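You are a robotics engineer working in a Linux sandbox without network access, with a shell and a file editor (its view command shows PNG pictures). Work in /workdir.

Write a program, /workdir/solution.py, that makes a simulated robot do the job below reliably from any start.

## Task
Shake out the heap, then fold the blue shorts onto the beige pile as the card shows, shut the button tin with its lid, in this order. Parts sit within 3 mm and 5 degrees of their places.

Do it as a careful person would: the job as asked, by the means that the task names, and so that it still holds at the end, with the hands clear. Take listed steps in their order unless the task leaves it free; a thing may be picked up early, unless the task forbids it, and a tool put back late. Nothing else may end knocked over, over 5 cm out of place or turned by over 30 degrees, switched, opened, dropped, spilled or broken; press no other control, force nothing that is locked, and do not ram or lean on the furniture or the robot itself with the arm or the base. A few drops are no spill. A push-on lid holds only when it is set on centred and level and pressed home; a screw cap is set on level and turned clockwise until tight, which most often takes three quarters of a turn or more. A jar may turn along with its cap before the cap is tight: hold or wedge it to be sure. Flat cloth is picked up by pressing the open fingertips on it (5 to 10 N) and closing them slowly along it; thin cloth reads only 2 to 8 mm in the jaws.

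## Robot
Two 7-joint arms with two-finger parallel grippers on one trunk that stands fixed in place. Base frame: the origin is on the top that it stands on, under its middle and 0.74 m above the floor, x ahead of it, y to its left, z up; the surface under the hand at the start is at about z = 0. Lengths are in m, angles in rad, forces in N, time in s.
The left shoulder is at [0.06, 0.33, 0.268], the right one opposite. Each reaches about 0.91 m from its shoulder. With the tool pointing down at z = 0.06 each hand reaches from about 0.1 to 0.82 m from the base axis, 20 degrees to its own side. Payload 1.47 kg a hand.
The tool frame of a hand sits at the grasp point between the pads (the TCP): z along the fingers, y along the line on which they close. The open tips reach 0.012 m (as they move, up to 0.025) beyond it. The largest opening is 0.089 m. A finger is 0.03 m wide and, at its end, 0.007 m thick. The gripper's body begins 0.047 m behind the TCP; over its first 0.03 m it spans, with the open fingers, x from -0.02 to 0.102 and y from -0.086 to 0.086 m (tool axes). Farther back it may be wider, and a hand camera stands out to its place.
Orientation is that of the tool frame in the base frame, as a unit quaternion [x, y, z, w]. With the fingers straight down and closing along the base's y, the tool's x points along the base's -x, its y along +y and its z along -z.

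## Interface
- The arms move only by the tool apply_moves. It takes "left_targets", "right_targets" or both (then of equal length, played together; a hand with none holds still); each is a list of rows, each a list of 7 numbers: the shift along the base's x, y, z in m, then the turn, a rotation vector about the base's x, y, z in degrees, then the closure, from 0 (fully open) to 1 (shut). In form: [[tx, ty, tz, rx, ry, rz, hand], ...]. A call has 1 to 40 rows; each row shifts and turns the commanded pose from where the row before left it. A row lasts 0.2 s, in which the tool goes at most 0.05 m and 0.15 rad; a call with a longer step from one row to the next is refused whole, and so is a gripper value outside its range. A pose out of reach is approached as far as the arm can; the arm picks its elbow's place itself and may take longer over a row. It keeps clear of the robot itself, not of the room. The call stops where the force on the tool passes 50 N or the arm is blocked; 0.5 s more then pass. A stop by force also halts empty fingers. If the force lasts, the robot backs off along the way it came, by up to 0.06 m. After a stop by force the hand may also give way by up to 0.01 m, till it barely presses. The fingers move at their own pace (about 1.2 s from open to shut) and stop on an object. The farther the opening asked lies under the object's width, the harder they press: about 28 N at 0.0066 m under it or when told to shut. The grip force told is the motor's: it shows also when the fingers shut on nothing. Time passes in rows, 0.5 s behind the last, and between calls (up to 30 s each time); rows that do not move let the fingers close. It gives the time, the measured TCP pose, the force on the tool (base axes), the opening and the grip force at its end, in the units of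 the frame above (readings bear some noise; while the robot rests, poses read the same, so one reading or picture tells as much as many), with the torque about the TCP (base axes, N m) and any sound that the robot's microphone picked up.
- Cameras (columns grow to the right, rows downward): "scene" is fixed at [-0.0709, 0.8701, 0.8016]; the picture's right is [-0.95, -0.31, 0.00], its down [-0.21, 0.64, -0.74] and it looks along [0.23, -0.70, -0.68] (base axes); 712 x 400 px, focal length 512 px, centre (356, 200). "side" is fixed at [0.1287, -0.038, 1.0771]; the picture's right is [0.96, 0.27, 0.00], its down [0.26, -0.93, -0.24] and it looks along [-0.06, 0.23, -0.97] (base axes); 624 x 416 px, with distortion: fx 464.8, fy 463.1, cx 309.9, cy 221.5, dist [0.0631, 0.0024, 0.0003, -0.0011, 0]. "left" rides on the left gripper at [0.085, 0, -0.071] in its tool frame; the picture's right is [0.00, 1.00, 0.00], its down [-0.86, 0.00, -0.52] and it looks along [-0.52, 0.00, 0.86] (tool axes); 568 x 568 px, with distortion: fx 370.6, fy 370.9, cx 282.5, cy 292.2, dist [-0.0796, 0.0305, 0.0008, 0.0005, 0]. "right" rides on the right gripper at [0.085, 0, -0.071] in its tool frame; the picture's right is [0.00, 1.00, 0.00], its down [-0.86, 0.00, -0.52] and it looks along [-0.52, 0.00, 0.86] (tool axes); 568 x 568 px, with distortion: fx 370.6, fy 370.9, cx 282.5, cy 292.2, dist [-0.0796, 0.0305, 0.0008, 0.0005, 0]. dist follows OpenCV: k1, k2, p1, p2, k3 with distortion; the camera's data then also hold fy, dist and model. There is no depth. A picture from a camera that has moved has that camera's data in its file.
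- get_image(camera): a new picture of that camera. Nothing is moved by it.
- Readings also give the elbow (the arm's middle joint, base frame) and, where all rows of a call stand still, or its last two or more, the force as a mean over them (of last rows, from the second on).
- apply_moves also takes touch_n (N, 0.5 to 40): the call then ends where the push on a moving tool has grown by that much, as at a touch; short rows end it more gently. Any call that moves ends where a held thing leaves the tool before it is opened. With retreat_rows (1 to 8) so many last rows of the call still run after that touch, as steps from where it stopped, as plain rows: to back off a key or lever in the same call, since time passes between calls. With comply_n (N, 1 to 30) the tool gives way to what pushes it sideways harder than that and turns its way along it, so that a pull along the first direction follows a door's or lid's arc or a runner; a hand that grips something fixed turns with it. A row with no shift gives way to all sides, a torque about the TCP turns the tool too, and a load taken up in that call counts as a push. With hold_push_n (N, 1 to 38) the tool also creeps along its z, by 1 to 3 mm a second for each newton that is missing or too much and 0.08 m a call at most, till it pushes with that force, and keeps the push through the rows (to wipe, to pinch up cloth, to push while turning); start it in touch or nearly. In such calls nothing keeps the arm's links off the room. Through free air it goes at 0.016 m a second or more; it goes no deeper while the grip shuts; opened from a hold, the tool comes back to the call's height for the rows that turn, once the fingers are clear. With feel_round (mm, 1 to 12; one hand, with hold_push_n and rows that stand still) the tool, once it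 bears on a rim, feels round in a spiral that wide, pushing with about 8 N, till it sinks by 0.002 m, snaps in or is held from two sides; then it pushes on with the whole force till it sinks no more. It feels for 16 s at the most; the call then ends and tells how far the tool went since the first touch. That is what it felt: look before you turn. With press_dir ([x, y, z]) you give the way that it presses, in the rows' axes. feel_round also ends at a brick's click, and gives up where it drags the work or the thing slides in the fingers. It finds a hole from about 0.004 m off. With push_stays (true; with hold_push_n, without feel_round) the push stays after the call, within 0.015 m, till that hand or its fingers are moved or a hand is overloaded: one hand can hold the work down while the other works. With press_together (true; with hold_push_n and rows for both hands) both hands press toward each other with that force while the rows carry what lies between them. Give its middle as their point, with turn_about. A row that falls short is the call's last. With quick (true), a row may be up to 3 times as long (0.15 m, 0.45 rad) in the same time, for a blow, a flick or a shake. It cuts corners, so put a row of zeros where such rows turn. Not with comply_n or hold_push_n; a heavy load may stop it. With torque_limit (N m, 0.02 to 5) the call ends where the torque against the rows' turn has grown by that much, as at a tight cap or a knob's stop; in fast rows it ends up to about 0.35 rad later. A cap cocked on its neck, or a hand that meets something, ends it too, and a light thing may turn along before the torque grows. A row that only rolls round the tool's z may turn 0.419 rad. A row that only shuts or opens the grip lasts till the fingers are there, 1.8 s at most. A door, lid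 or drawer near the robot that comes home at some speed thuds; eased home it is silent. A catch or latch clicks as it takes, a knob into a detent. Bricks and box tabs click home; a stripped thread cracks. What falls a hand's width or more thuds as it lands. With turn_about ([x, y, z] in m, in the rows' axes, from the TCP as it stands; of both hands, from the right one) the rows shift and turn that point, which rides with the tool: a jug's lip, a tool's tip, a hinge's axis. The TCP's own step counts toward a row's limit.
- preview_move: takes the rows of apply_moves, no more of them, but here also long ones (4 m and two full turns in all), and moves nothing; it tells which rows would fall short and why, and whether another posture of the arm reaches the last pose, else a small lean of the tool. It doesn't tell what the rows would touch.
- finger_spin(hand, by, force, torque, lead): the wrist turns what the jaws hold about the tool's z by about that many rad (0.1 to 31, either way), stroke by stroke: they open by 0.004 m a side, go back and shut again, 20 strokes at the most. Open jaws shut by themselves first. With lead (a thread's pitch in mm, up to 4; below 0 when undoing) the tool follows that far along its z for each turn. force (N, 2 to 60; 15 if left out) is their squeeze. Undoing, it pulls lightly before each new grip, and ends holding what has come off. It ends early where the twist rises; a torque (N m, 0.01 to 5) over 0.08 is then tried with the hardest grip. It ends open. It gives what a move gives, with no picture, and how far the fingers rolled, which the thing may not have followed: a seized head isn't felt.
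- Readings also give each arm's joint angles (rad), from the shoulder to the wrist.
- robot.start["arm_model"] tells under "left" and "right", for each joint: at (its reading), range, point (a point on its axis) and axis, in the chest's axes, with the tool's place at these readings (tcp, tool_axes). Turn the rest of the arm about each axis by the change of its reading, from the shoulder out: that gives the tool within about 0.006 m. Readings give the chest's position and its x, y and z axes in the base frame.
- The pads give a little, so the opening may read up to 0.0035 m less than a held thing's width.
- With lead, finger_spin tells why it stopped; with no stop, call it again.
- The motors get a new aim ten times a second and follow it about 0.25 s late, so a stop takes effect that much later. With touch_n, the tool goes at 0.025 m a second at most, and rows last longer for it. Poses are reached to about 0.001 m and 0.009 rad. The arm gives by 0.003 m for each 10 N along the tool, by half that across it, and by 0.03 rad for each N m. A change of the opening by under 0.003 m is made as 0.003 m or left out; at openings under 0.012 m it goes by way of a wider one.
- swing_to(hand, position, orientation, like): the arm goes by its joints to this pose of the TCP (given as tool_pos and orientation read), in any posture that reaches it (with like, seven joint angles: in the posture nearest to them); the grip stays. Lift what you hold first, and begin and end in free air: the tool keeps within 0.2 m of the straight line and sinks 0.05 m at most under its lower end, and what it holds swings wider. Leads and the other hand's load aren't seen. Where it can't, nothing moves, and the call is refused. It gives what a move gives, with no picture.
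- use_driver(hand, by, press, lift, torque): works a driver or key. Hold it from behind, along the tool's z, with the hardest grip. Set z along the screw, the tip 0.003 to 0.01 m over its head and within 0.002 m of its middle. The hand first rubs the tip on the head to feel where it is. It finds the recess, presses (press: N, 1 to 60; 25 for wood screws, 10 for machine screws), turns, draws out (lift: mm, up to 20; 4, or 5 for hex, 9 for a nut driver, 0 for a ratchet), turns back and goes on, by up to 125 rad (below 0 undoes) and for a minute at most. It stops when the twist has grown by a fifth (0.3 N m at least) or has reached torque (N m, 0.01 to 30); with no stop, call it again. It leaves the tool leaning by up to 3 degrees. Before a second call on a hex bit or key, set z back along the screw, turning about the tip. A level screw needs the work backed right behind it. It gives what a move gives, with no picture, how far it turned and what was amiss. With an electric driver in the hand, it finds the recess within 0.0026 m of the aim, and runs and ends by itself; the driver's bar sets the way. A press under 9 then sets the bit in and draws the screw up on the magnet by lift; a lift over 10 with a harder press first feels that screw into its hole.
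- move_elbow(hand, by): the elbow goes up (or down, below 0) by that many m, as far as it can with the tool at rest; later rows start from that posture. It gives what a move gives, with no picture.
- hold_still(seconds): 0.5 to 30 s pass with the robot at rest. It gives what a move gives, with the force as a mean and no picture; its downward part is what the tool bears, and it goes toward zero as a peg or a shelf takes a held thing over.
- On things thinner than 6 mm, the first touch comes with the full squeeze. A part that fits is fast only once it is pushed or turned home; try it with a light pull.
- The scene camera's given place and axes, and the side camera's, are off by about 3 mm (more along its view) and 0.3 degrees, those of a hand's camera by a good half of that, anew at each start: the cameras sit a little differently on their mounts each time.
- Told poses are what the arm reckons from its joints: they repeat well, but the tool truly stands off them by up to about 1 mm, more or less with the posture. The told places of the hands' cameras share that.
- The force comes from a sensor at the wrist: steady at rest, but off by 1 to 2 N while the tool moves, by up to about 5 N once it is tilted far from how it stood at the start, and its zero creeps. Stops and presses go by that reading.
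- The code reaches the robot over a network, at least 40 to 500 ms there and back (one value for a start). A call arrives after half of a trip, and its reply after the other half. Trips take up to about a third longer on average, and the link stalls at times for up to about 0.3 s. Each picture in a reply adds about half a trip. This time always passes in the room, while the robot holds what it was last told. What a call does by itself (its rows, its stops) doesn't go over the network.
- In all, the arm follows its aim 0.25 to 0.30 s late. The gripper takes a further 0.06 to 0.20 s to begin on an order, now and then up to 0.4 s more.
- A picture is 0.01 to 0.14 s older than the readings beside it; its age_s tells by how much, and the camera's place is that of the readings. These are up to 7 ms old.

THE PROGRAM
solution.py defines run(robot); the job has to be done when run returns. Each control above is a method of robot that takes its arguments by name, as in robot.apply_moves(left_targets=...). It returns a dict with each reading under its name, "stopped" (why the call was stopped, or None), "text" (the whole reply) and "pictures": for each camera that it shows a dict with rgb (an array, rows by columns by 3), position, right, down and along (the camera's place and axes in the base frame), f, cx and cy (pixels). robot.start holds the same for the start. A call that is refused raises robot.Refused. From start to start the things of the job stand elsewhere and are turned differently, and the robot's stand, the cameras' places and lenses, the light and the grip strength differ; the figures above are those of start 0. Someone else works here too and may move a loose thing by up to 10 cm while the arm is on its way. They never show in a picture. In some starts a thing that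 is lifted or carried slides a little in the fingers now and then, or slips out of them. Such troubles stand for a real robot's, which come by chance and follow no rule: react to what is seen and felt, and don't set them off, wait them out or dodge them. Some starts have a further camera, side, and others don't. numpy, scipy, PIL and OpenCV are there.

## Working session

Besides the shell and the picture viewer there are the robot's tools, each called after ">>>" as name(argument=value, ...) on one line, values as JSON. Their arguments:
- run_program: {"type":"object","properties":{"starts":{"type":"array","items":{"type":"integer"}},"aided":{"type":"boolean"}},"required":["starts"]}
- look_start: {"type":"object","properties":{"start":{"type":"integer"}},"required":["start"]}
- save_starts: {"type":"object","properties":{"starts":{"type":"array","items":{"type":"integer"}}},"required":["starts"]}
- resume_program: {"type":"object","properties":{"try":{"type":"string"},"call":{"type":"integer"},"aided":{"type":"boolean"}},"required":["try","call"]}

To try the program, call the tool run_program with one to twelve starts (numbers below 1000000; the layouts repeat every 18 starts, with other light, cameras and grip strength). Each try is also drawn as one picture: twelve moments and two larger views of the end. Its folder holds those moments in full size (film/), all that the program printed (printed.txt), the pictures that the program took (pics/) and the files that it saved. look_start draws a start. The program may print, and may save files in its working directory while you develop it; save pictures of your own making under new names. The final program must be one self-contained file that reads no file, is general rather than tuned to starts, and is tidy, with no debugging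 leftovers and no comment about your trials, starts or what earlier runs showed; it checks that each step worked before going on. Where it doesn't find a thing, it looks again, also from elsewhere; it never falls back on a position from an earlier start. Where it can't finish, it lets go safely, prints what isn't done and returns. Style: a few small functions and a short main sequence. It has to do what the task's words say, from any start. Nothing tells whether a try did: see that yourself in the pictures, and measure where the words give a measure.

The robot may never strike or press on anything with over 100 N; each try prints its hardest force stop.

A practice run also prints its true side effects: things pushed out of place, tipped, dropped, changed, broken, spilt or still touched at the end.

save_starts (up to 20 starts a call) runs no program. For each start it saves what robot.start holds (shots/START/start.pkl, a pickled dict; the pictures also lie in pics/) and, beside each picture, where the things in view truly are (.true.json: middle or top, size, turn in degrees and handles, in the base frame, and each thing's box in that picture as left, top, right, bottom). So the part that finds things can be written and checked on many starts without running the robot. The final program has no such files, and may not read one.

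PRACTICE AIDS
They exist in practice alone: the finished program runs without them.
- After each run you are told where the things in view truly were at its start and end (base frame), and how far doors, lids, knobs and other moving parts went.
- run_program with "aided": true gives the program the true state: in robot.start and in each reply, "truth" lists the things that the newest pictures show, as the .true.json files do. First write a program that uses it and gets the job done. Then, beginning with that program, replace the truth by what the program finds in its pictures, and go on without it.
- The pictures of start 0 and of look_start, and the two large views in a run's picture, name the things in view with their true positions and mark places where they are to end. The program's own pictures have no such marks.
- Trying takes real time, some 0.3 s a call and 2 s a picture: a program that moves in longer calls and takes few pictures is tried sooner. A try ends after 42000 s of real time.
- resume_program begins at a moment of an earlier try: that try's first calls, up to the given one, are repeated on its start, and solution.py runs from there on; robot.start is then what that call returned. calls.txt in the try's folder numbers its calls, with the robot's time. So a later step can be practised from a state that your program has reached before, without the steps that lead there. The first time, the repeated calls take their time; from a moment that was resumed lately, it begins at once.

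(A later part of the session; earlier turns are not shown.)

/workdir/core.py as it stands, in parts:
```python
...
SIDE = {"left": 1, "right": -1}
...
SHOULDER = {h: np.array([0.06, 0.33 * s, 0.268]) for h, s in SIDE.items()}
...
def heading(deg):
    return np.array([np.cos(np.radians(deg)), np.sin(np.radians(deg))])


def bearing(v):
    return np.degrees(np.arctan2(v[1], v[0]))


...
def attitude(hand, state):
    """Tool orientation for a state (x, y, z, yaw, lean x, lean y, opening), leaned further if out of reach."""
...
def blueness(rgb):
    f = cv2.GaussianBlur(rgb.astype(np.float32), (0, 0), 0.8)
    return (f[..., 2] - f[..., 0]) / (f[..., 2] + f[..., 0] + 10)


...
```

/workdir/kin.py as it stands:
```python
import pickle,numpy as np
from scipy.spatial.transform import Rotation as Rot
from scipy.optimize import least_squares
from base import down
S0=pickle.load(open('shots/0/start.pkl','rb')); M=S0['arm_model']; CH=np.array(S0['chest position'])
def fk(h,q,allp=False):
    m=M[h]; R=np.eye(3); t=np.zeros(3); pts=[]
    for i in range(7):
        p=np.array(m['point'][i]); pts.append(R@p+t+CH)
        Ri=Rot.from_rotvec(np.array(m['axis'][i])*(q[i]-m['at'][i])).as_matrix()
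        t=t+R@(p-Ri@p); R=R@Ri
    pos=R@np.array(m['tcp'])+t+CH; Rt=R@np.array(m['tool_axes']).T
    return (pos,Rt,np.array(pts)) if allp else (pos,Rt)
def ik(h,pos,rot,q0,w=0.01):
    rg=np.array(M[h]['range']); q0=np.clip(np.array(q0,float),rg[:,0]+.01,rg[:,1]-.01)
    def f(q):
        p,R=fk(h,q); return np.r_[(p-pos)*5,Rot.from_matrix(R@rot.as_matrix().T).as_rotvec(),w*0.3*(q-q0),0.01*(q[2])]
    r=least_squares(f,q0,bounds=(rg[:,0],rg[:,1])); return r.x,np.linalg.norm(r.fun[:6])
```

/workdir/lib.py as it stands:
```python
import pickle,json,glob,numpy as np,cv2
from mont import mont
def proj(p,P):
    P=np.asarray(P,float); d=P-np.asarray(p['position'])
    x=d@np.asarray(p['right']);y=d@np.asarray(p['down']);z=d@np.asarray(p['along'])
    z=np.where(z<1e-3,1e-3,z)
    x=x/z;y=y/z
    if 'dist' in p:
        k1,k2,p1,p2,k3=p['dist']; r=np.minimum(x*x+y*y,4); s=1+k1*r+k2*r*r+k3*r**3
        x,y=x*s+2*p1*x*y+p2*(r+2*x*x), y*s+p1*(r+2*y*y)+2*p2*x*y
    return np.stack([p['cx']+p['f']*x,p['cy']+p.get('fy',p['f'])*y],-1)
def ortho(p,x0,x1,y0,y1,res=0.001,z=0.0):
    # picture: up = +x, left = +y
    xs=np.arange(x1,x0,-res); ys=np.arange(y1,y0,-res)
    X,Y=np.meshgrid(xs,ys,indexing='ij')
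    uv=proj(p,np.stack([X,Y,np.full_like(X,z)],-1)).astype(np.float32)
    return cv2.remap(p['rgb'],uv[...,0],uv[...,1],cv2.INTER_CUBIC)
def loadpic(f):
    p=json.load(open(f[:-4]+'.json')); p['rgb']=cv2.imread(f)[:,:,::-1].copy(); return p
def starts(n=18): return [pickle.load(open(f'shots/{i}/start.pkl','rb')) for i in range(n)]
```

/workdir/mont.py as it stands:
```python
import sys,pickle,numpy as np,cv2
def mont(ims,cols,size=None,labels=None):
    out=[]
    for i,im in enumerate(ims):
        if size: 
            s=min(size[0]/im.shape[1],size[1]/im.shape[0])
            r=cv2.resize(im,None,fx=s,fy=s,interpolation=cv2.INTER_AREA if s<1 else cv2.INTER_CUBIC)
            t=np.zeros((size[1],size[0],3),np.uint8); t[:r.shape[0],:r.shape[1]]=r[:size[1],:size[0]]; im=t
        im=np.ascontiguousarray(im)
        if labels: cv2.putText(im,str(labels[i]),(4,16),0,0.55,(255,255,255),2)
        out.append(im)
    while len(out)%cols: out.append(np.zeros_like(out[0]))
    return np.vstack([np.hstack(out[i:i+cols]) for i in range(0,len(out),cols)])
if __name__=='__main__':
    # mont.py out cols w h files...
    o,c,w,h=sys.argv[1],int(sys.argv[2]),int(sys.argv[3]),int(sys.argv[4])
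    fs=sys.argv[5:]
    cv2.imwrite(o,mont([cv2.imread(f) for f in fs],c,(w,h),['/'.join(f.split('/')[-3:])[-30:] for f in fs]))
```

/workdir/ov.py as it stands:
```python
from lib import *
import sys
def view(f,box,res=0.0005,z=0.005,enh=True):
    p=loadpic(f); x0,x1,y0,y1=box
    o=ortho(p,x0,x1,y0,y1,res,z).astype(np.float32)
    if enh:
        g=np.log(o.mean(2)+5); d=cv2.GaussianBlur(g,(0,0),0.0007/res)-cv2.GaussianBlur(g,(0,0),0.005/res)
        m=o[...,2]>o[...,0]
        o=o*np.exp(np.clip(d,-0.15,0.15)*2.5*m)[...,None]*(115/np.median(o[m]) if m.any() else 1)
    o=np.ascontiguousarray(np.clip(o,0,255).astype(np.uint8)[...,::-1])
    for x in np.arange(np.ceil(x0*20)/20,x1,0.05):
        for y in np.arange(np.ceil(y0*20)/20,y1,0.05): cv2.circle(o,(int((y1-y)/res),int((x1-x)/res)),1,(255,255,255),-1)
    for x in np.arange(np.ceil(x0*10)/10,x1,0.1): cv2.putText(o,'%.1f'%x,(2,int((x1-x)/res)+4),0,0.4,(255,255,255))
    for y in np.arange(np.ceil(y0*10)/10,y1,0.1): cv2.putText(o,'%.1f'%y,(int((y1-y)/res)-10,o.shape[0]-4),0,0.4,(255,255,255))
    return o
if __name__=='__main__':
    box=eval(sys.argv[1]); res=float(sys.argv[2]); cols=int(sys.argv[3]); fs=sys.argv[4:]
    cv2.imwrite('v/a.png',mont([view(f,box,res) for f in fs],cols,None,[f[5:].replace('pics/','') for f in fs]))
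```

View /workdir/v/a.png

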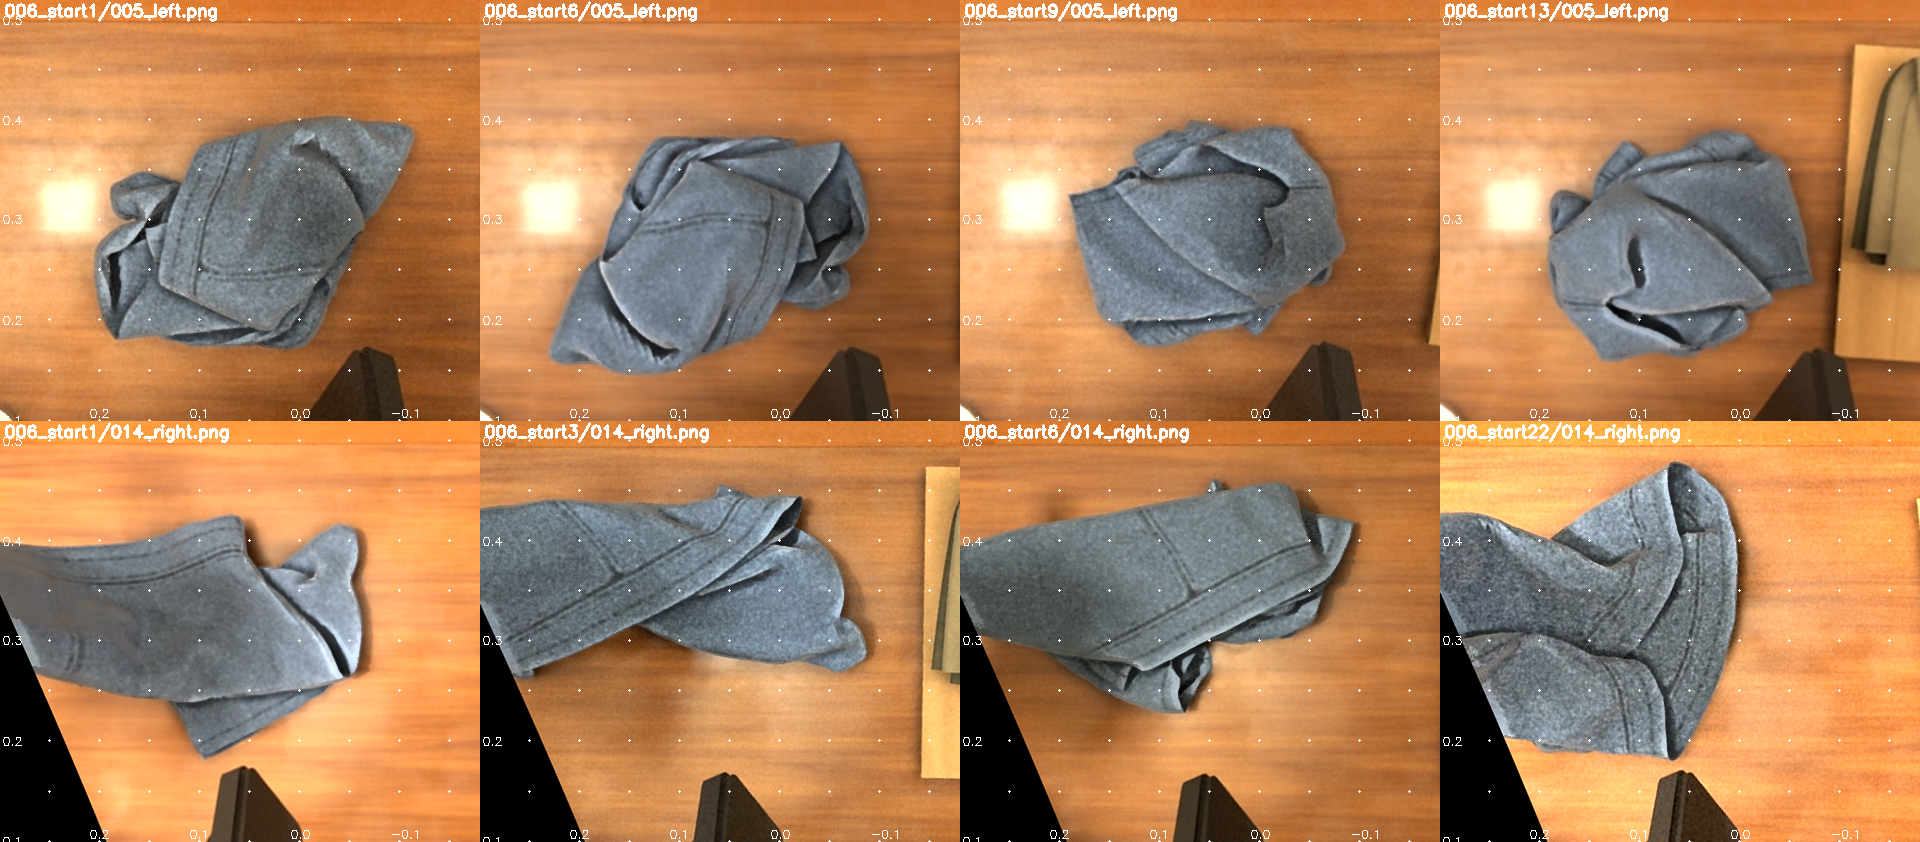

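```bash
cd /workdir; for s in 1 3 6 14 22 31; do echo "== $s"; grep -E "TRUE|tail|first|ell" runs/006_start$s/printed.txt | grep -v "^hang.*xx" | sed -E "s/\{'corners.*//; s/, /,/g" | cut -c1-150 | grep -E "hang1|lay1|hang2|lay2|taut|laid|tail|first" | uniq; done
```

```text
== 1
first [0.198 0.188] [0.21953884 0.16711751] -44.113590452371724
hang1 TRUE [[0.317,0.101,0.122],[0.317,0.071,0.415],[0.345,0.087,0.674],[0.409,0.058,0.314]] neck [0.387,0.064,0.49] open 0.09 top 0.698 
tail [ 0.298 -0.06 ] [ 0.30396872 -0.03572296] 76.18730587931755
lay1 TRUE [[0.321,0.01,0.001],[0.32,0.287,0.002],[0.346,0.317,0.232],[0.417,0.055,0.013]] neck [0.383,0.216,0.067] open 0.23 top 0.278 
hang2 TRUE [[0.355,0.002,0.626],[0.344,0.022,0.267],[0.357,0.062,0.39],[0.354,0.007,0.72]] neck [0.395,0.046,0.577] open 0.1 top 0.818 
tail [0.314 0.098] [0.3284679  0.07761177] -54.63970400472285
lay2 TRUE [[0.314,-0.213,0.03],[0.373,0.056,0.002],[0.417,0.015,0.006],[0.293,-0.298,0.048]] neck [0.338,-0.146,0.002] open 0.29 top 0.142 
taut TRUE [[0.272,-0.288,0.337],[0.323,0.195,0.49],[0.342,0.089,0.266],[0.307,-0.262,0.408]] neck [0.342,-0.099,0.324] open 0.19 top 0.54 
laid TRUE [[0.26,-0.269,0.047],[0.248,0.171,0.009],[0.349,0.085,0.002],[0.302,-0.24,0.052]] neck [0.304,-0.086,0.011] open 0.38 top 0.092 
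== 3
first [0.174 0.226] [0.18783551 0.19938086] -62.536479817390386
hang1 TRUE [[0.281,0.012,0.518],[0.316,0.091,0.174],[0.383,-0.029,0.303],[0.334,0.013,0.569]] neck [0.325,-0.064,0.477] open 0.11 top 0.716 
tail [ 0.286 -0.084] [ 0.29800896 -0.06207319] 61.291180327246295
lay1 TRUE [[0.282,0.23,0.05],[0.321,-0.013,0.002],[0.441,-0.024,0.015],[0.335,0.21,0.102]] neck [0.323,0.109,0.053] open 0.2 top 0.259 
hang2 TRUE [[0.324,0.058,0.261],[0.341,0.072,0.776],[0.255,0.023,0.556],[0.409,0.099,0.309]] neck [0.334,0.039,0.442] open 0.12 top 0.827 
tail [0.336 0.148] [0.3318243 0.1233512] -99.61506985871428
lay2 TRUE [[0.326,0.112,0.002],[0.333,-0.313,0.128],[0.295,-0.142,0.026],[0.472,0.013,0.001]] neck [0.419,-0.093,0.002] open 0.37 top 0.191 
taut TRUE [[0.308,0.215,0.298],[0.312,-0.235,0.498],[0.305,-0.165,0.255],[0.358,0.198,0.323]] neck [0.324,0.029,0.275] open 0.14 top 0.551 
laid TRUE [[0.312,0.245,0.008],[0.27,-0.271,0.083],[0.321,-0.151,0.022],[0.392,0.171,0.002]] neck [0.345,0.017,0.001] open 0.37 top 0.108 
== 6
first [0.168 0.224] [0.18400075 0.19862332] -57.76734422227254
hang1 TRUE [[0.284,-0.019,0.517],[0.351,0.013,0.157],[0.418,-0.069,0.304],[0.353,-0.005,0.574]] neck [0.345,-0.082,0.477] open 0.11 top 0.717 
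tail [ 0.41 -0.09] [ 0.40125422 -0.06657968] 110.47699415975495
lay1 TRUE [[0.267,0.121,0.031],[0.342,0.033,0.001],[0.419,-0.092,0.004],[0.344,0.147,0.033]] neck [0.308,0.03,0.045] open 0.2 top 0.132 
hang2 TRUE [[0.291,0.012,0.142],[0.334,0.175,0.364],[0.331,0.077,0.812],[0.358,0.159,0.473]] neck [0.361,0.121,0.651] open 0.12 top 0.813 
tail [0.342 0.162] [0.33707859 0.13748919] -101.35318559809755
lay2 TRUE [[0.289,0.023,0.001],[0.18,0.071,0.028],[0.348,-0.325,0.125],[0.301,-0.016,0.077]] neck [0.376,-0.189,0.083] open 0.28 top 0.139 
taut TRUE [[0.276,0.28,0.363],[0.298,-0.049,0.2],[0.332,-0.281,0.523],[0.342,-0.078,0.231]] neck [0.326,-0.176,0.39] open 0.15 top 0.554 
laid TRUE [[0.245,0.268,0.002],[0.37,-0.05,0.001],[0.247,-0.269,0.062],[0.442,-0.084,0.004]] neck [0.282,-0.181,0.009] open 0.38 top 0.069 
== 14
first [0.196 0.184] [0.21792824 0.16352679] -43.03463984294139
hang1 TRUE [[0.325,0.079,0.104],[0.319,0.081,0.404],[0.327,0.085,0.659],[0.41,0.05,0.301]] neck [0.381,0.061,0.475] open 0.1 top 0.694 
tail [ 0.3   -0.128] [ 0.30832524 -0.10442691] 70.548445704562
lay1 TRUE [[0.317,0.051,0.001],[0.302,0.128,0.002],[0.358,0.291,0.115],[0.387,-0.014,0.011]] neck [0.4,0.118,0.032] open 0.23 top 0.189 
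hang2 TRUE [[0.307,0.053,0.567],[0.364,0.051,0.275],[0.38,0.138,0.436],[0.319,0.051,0.694]] neck [0.387,0.037,0.602] open 0.1 top 0.816 
tail [0.33  0.064] [0.33708886 0.0400261 ] -73.5275323647844
lay2 TRUE [[0.289,-0.123,0.007],[0.399,-0.081,0.001],[0.42,0.022,0.034],[0.285,-0.28,0.046]] neck [0.398,-0.158,0.022] open 0.21 top 0.153 
taut TRUE [[0.278,-0.19,0.276],[0.285,0.147,0.304],[0.363,0.169,0.495],[0.33,-0.201,0.409]] neck [0.358,-0.02,0.441] open 0.14 top 0.552 
laid TRUE [[0.301,-0.167,0.041],[0.297,0.137,0.001],[0.307,0.155,0.044],[0.271,-0.188,0.045]] neck [0.324,-0.031,0.004] open 0.23 top 0.116 
== 22
first [0.318 0.184] [0.30489802 0.15701226] -115.89560032779353
hang1 TRUE [[0.311,0.09,0.043],[0.271,0.001,0.644],[0.325,-0.015,0.247],[0.421,0.031,0.066]] neck [0.281,-0.039,0.125] open 0.13 top 0.691 
tail [0.36  0.004] [0.36054503 0.02899406] 88.75077617637442
lay1 TRUE [[0.307,0.027,0.001],[0.262,0.275,0.395],[0.279,0.12,0.006],[0.425,0.01,0.013]] neck [0.234,0.036,0.002] open 0.25 top 0.435 
hang2 TRUE [[0.293,-0.01,0.342],[0.341,0.077,0.19],[0.199,0.033,0.512],[0.328,0.077,0.775]] neck [0.26,0.064,0.692] open 0.11 top 0.802 
tail [0.332 0.036] [0.33925956 0.01207723] -73.11915585559713
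lay2 TRUE [[0.205,-0.091,0.006],[0.362,-0.016,0.001],[0.376,-0.125,0.104],[0.335,-0.307,0.297]] neck [0.34,-0.221,0.235] open 0.24 top 0.337 
taut TRUE [[0.306,-0.04,0.142],[0.368,0.3,0.487],[0.396,-0.013,0.417],[0.338,-0.267,0.504]] neck [0.36,-0.182,0.499] open 0.19 top 0.545 
laid TRUE [[0.438,-0.042,0.002],[0.263,0.286,0.002],[0.349,-0.018,0.033],[0.241,-0.246,0.045]] neck [0.279,-0.16,0.01] open 0.42 top 0.082 
== 31
first [0.314 0.186] [0.29867468 0.1602098 ] -120.72006139686464
hang1 TRUE [[0.348,-0.078,0.362],[0.396,0.108,0.487],[0.352,0.06,0.515],[0.383,0.035,0.411]] neck [0.338,0.037,0.517] open 0.12 top 0.736 
tail [ 0.344 -0.078] [ 0.33855963 -0.05359913] 102.56896690092233
lay1 TRUE [[0.351,-0.075,0.028],[0.411,0.206,0.002],[0.352,0.182,0.001],[0.368,0.098,0.001]] neck [0.332,0.149,0.001] open 0.25 top 0.148 
hang2 TRUE [[0.326,0.066,0.812],[0.356,0.16,0.119],[0.304,0.049,0.141],[0.441,0.107,0.335]] neck [0.377,0.038,0.249] open 0.09 top 0.816 
tail [0.302 0.07 ] [0.30674154 0.04545376] -79.06696543870872
lay2 TRUE [[0.34,-0.319,0.401],[0.369,0.044,0.002],[0.27,-0.016,0.008],[0.363,-0.182,0.041]] neck [0.315,-0.147,0.041] open 0.25 top 0.401 
taut TRUE [[0.329,-0.34,0.535],[0.352,0.326,0.451],[0.297,0.17,0.188],[0.297,-0.06,0.167]] neck [0.378,0.043,0.199] open 0.21 top 0.538 
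laid TRUE [[0.248,-0.332,0.06],[0.277,0.333,0.007],[0.357,0.174,0.003],[0.391,-0.058,0.001]] neck [0.435,0.04,0.002] open 0.47 top 0.079 
```

```bash
cd /workdir; python3 ov.py 0.10,0.54,-0.16,0.34 0.0011 4 runs/006_start1/pics/025_left.png runs/006_start3/pics/025_left.png runs/006_start6/pics/025_left.png runs/006_start14/pics/025_left.png runs/006_start22/pics/026_left.png runs/006_start31/pics/025_left.png runs/006_start14/pics/014_right.png runs/006_start31/pics/014_right.png
```

```text
(no output)
```

View /workdir/v/a.png

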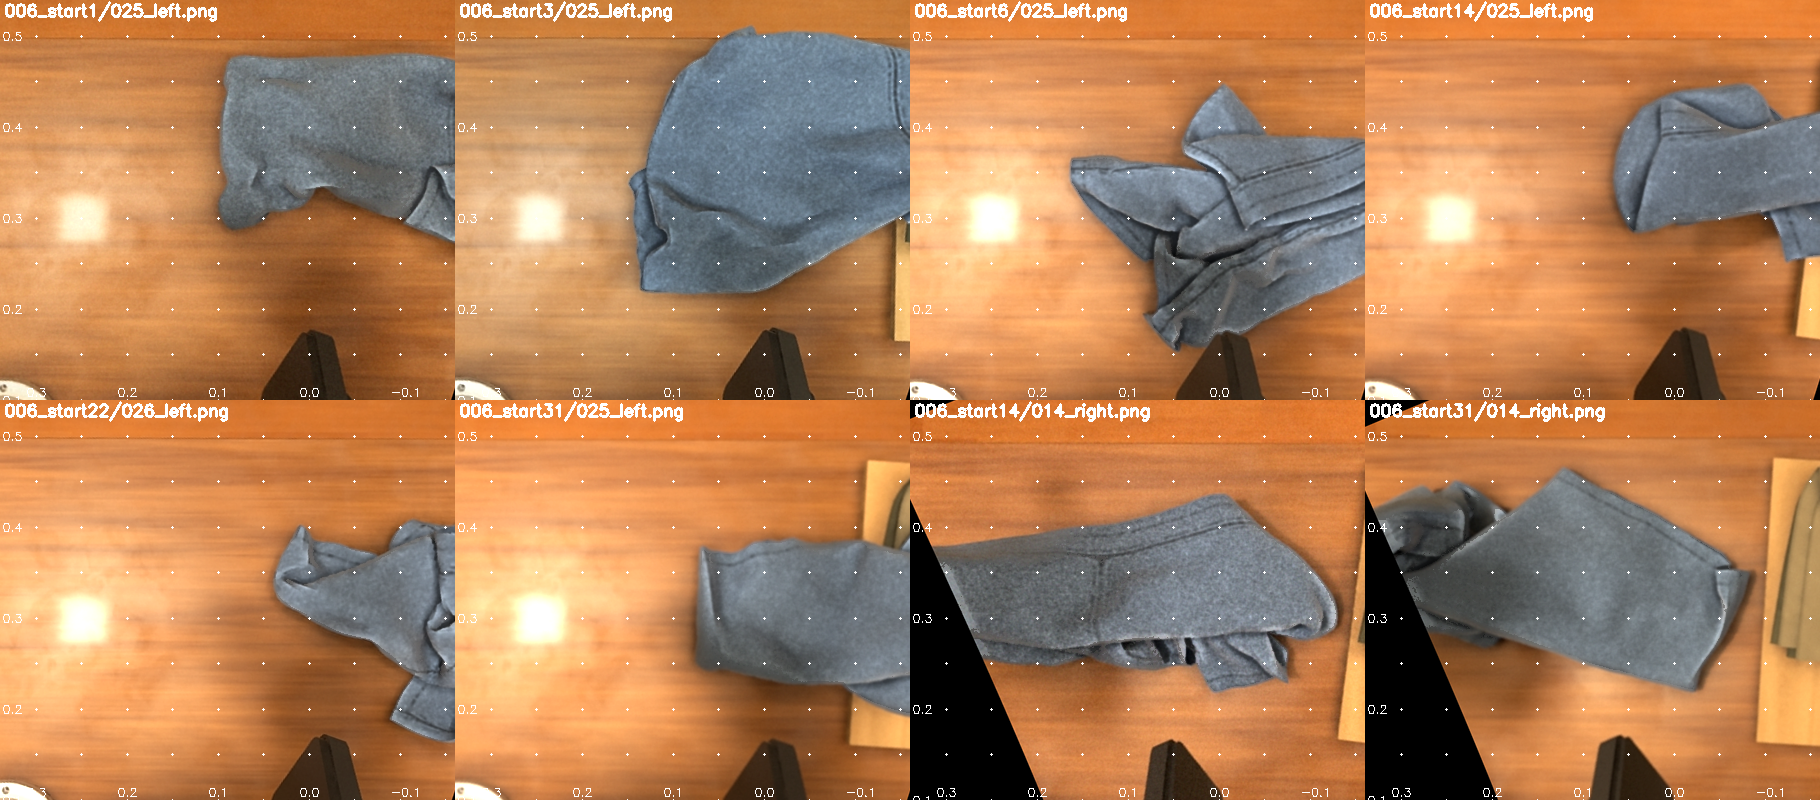

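```bash
cd /workdir; cat > t.py <<'E'
from core import *
import kin, mock
print(np.round(kin.M['right']['range'],2).tolist())
print(np.round(kin.M['right']['point'],3).tolist())
def test(h,s):
    s=np.array(s,float); R=attitude(h,s)
    az=np.radians(bearing(s[:2]-SHOULDER[h][:2]))*-SIDE[h]
    q,e=kin.ik(h,s[:3],R,[az,-0.3,0,1.8,0,0.5,0])
    p,Rt,P=kin.fk(h,q,True)
    return f"e{e:.3f} q{np.round(q,2).tolist()} lean{np.degrees(np.arccos(-R.apply([0,0,1])[2])):.0f} minz{P[3:,2].min():.2f}"
for r in (0.35,0.45,0.55,0.65):
  for z in (0.12,0.2):
    for lean in (90,105):
        a=55; p=SHOULDER['right'][:2]+r*heading(a)
        print(r,z,lean,test('right',[*p,z,a,*(lean*heading(a)),0]))
for da in (-40,-20,20,40):
    p=SHOULDER['right'][:2]+0.5*heading(55)
    print('da',da,test('right',[*p,0.15,55+da,*(90*heading(55+da)),0]))
for r in (0.3,0.4,0.5):
  for z in (0.8,0.86,0.92):
    a=-30; p=SHOULDER['left'][:2]+r*heading(a)
    print('top',r,z,test('left',[*p,z,a,0,0,0]))
E
python3 t.py; grep -h "right_joint\|out of reach" -r runs/006_start31/printed.txt | head -3; grep -n "OFF" runs/006_start31/printed.txt | cut -c1-260 | head; head -c 1200 runs/006_start31/calls.txt
```

```text
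[[-3.05, 3.05], [-2.02, 2.06], [-3.05, 3.05], [-0.05, 3.16], [-3.05, 3.05], [-1.66, 3.11], [-3.05, 3.05]]
[[0.06, -0.33, 0.0], [0.06, -0.33, 0.0], [0.072, -0.318, 0.293], [0.107, -0.279, 0.29], [0.339, -0.02, 0.335], [0.339, -0.02, 0.335], [0.39, 0.037, 0.238]]
0.35 0.12 90 e0.001 q[2.01, -0.34, -0.86, 3.16, 0.54, -0.69, -0.47] lean45 minz0.23
0.35 0.12 105 e0.001 q[0.96, 0.36, -0.0, 3.16, -0.0, -1.42, 0.0] lean60 minz0.18
0.35 0.2 90 e0.000 q[0.96, -0.8, 0.09, 3.16, 0.24, -0.0, -0.15] lean45 minz0.31
0.35 0.2 105 e0.001 q[2.38, -0.9, -1.01, 3.16, 0.9, -1.16, -1.0] lean60 minz0.28
0.45 0.12 90 e0.000 q[-0.14, 1.54, 0.89, 2.68, -0.58, -1.66, -1.25] lean90 minz0.10
0.45 0.12 105 e0.000 q[-0.14, 1.71, 0.78, 2.49, -0.99, -1.66, -1.27] lean105 minz0.03
0.45 0.2 90 e0.001 q[-0.2, 1.33, 1.15, 2.82, -0.29, -1.66, -1.21] lean90 minz0.17
0.45 0.2 105 e0.000 q[-0.2, 1.57, 0.99, 2.69, -0.78, -1.66, -1.34] lean105 minz0.12
0.55 0.12 90 e0.001 q[0.47, 1.07, 0.51, 2.32, -0.21, -1.66, -0.47] lean90 minz0.05
0.55 0.12 105 e0.000 q[0.15, 1.53, 0.81, 2.15, -0.71, -1.66, -0.93] lean105 minz0.01
0.55 0.2 90 e0.000 q[0.96, 0.67, 0.0, 2.47, -0.0, -1.56, -0.0] lean90 minz0.12
0.55 0.2 105 e0.000 q[0.12, 1.29, 0.91, 2.32, -0.52, -1.66, -0.9] lean105 minz0.09
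0.65 0.12 90 e0.000 q[0.96, 1.04, 0.0, 1.97, -0.0, -1.43, -0.0] lean90 minz0.04
0.65 0.12 105 e0.000 q[0.96, 1.26, 0.0, 1.7, -0.0, -1.66, -0.0] lean105 minz-0.02
0.65 0.2 90 e0.000 q[0.96, 0.79, 0.0, 2.11, -0.0, -1.33, -0.0] lean90 minz0.12
0.65 0.2 105 e0.000 q[0.96, 1.02, 0.0, 1.89, -0.0, -1.6, -0.0] lean105 minz0.06
da -40 e0.000 q[1.39, 0.35, 0.01, 2.48, -1.98, 1.45, 2.85] lean90 minz0.15
da -20 e0.000 q[1.2, 0.24, 0.03, 2.67, -2.51, 1.39, 3.0] lean90 minz0.15
da 20 e0.000 q[0.72, 0.24, -0.03, 2.67, 2.51, 1.39, -3.0] lean90 minz0.15
da 40 e0.000 q[0.53, 0.35, -0.01, 2.48, 1.98, 1.45, -2.85] lean90 minz0.15
top 0.3 0.8 e0.000 q[0.52, -0.4, 0.0, 0.98, -0.0, 1.64, 0.0] lean53 minz0.56
top 0.3 0.86 e0.000 q[0.52, -0.41, 0.0, 0.95, -0.0, 1.44, 0.0] lean66 minz0.56
top 0.3 0.92 e0.000 q[0.52, -0.42, 0.0, 0.99, -0.0, 1.18, 0.0] lean80 minz0.56
top 0.4 0.8 e0.000 q[0.52, -0.25, 0.0, 0.99, -0.0, 1.41, 0.0] lean57 minz0.57
top 0.4 0.86 e0.000 q[0.52, -0.27, 0.0, 0.99, -0.0, 1.2, 0.0] lean70 minz0.56
top 0.4 0.92 e0.000 q[0.52, -0.25, 0.0, 0.96, -0.0, 0.98, 0.0] lean83 minz0.57
top 0.5 0.8 e0.000 q[0.52, -0.09, 0.0, 0.98, -0.0, 1.13, -0.0] lean64 minz0.56
top 0.5 0.86 e0.000 q[0.52, -0.09, 0.0, 0.97, -0.0, 0.91, 0.0] lean77 minz0.56
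top 0.5 0.92 e0.000 q[0.52, -0.07, 0.0, 0.98, -0.0, 0.63, 0.0] lean92 minz0.56
24:  t60.7 r2161 | l [0.329, 0.317, 0.547] w9.2 F[-0.1, -3.9, -1.6] OFF [-0.001, -0.063, -0.003] 0.01 q[-0.1, -0.4, 0.08, 1.46, 0.04, 2.09, 1.56] | r [0.329, -0.318, 0.547] w2.7 F[0.0, 4.1, -0.7] OFF [-0.001, 0.062, -0.003] 0.01 q[-1.1, -0.56, 0.55, 1.43, 0.35
1 2.9 s swing_to
2 3.1 s get_image
3 6.5 s swing_to
4 6.6 s get_image
5 9.1 s apply_moves
6 15.1 s apply_moves
7 21.2 s apply_moves
8 21.2 s get_image
9 21.4 s get_image
10 25.7 s apply_moves
11 25.8 s get_image
12 26.0 s get_image
13 29.1 s apply_moves
14 33.9 s apply_moves
15 41.8 s apply_moves
16 41.8 s get_image
17 42.0 s get_image
18 49.2 s apply_moves
19 49.3 s get_image
20 49.5 s get_image
21 52.2 s apply_moves
22 55.8 s apply_moves
23 58.7 s apply_moves
24 58.9 s get_image
25 60.7 s apply_moves
26 60.8 s get_image
27 61.0 s get_image
28 61.1 s get_image
29 64.4 s apply_moves
30 64.5 s get_image
31 64.7 s get_image
32 64.8 s get_image
33 69.5 s apply_moves
34 73.5 s apply_moves
35 73.6 s get_image
36 73.7 s get_image
37 73.9 s get_image
38 74.0 s get_image
```

```bash
cd /workdir; cat > t.py <<'E'
from core import *
import lib
out=[]
for s,f in ((1,'011_right'),(3,'021_left'),(31,'021_left'),(22,'011_right'),(14,'021_left'),(6,'011_right')):
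    p=lib.loadpic(f'runs/006_start{s}/pics/{f}.png'); b=blueness(p['rgb'])
    v=p['rgb'][...,::-1].copy()
    w=np.zeros_like(v); w[b>-0.12]=(0,90,0); w[b>-0.07]=(0,200,200); w[b>-0.02]=(200,100,0); w[b>0.04]=(255,200,150)
    out+=[v,w]
cv2.imwrite('v/a.png',lib.mont(out,6,(320,320)))
fs=[lib.loadpic(f'runs/{r}/pics/002_right.png') for r in ('009_start13','009_start9','006_start1','006_start3')]
m=np.mean([(p['rgb'].max(2)<0.45*np.median(p['rgb'].max(2))) for p in fs],0)>0.7
for r in range(340,568,20):
    c=np.where(m[r])[0]; 
    if len(c): print(r, round((r-292)/371,2), [round((x-282.5)/371,2) for x in (c[c<284].min(initial=999),c[c<284].max(initial=0),c[c>284].min(initial=999),c[c>284].max(initial=0))])
print([(round(p['f']),round(p['cx']),round(p['cy']),p['rgb'].shape) for p in fs])
E
python3 t.py
```

```text
340 0.13 [np.float64(-0.7), np.float64(-0.61), np.float64(1.93), np.float64(-0.76)]
360 0.18 [np.float64(-0.63), np.float64(-0.42), np.float64(0.45), np.float64(0.48)]
380 0.24 [np.float64(-0.63), np.float64(-0.4), np.float64(0.41), np.float64(0.51)]
400 0.29 [np.float64(-0.54), np.float64(-0.39), np.float64(0.39), np.float64(0.54)]
420 0.35 [np.float64(-0.69), np.float64(-0.37), np.float64(0.37), np.float64(0.69)]
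440 0.4 [np.float64(-0.62), np.float64(-0.38), np.float64(0.39), np.float64(0.62)]
460 0.45 [np.float64(-0.65), np.float64(-0.4), np.float64(0.41), np.float64(0.65)]
480 0.51 [np.float64(-0.69), np.float64(-0.42), np.float64(0.43), np.float64(0.74)]
500 0.56 [np.float64(-0.76), np.float64(-0.44), np.float64(0.45), np.float64(0.77)]
520 0.61 [np.float64(-0.76), np.float64(-0.46), np.float64(0.47), np.float64(0.77)]
540 0.67 [np.float64(-0.76), np.float64(-0.49), np.float64(0.5), np.float64(0.77)]
560 0.72 [np.float64(-0.76), np.float64(-0.56), np.float64(0.59), np.float64(0.77)]
[(371, 282, 292, (568, 568, 3)), (371, 282, 292, (568, 568, 3)), (371, 282, 292, (568, 568, 3)), (371, 282, 292, (568, 568, 3))]
```

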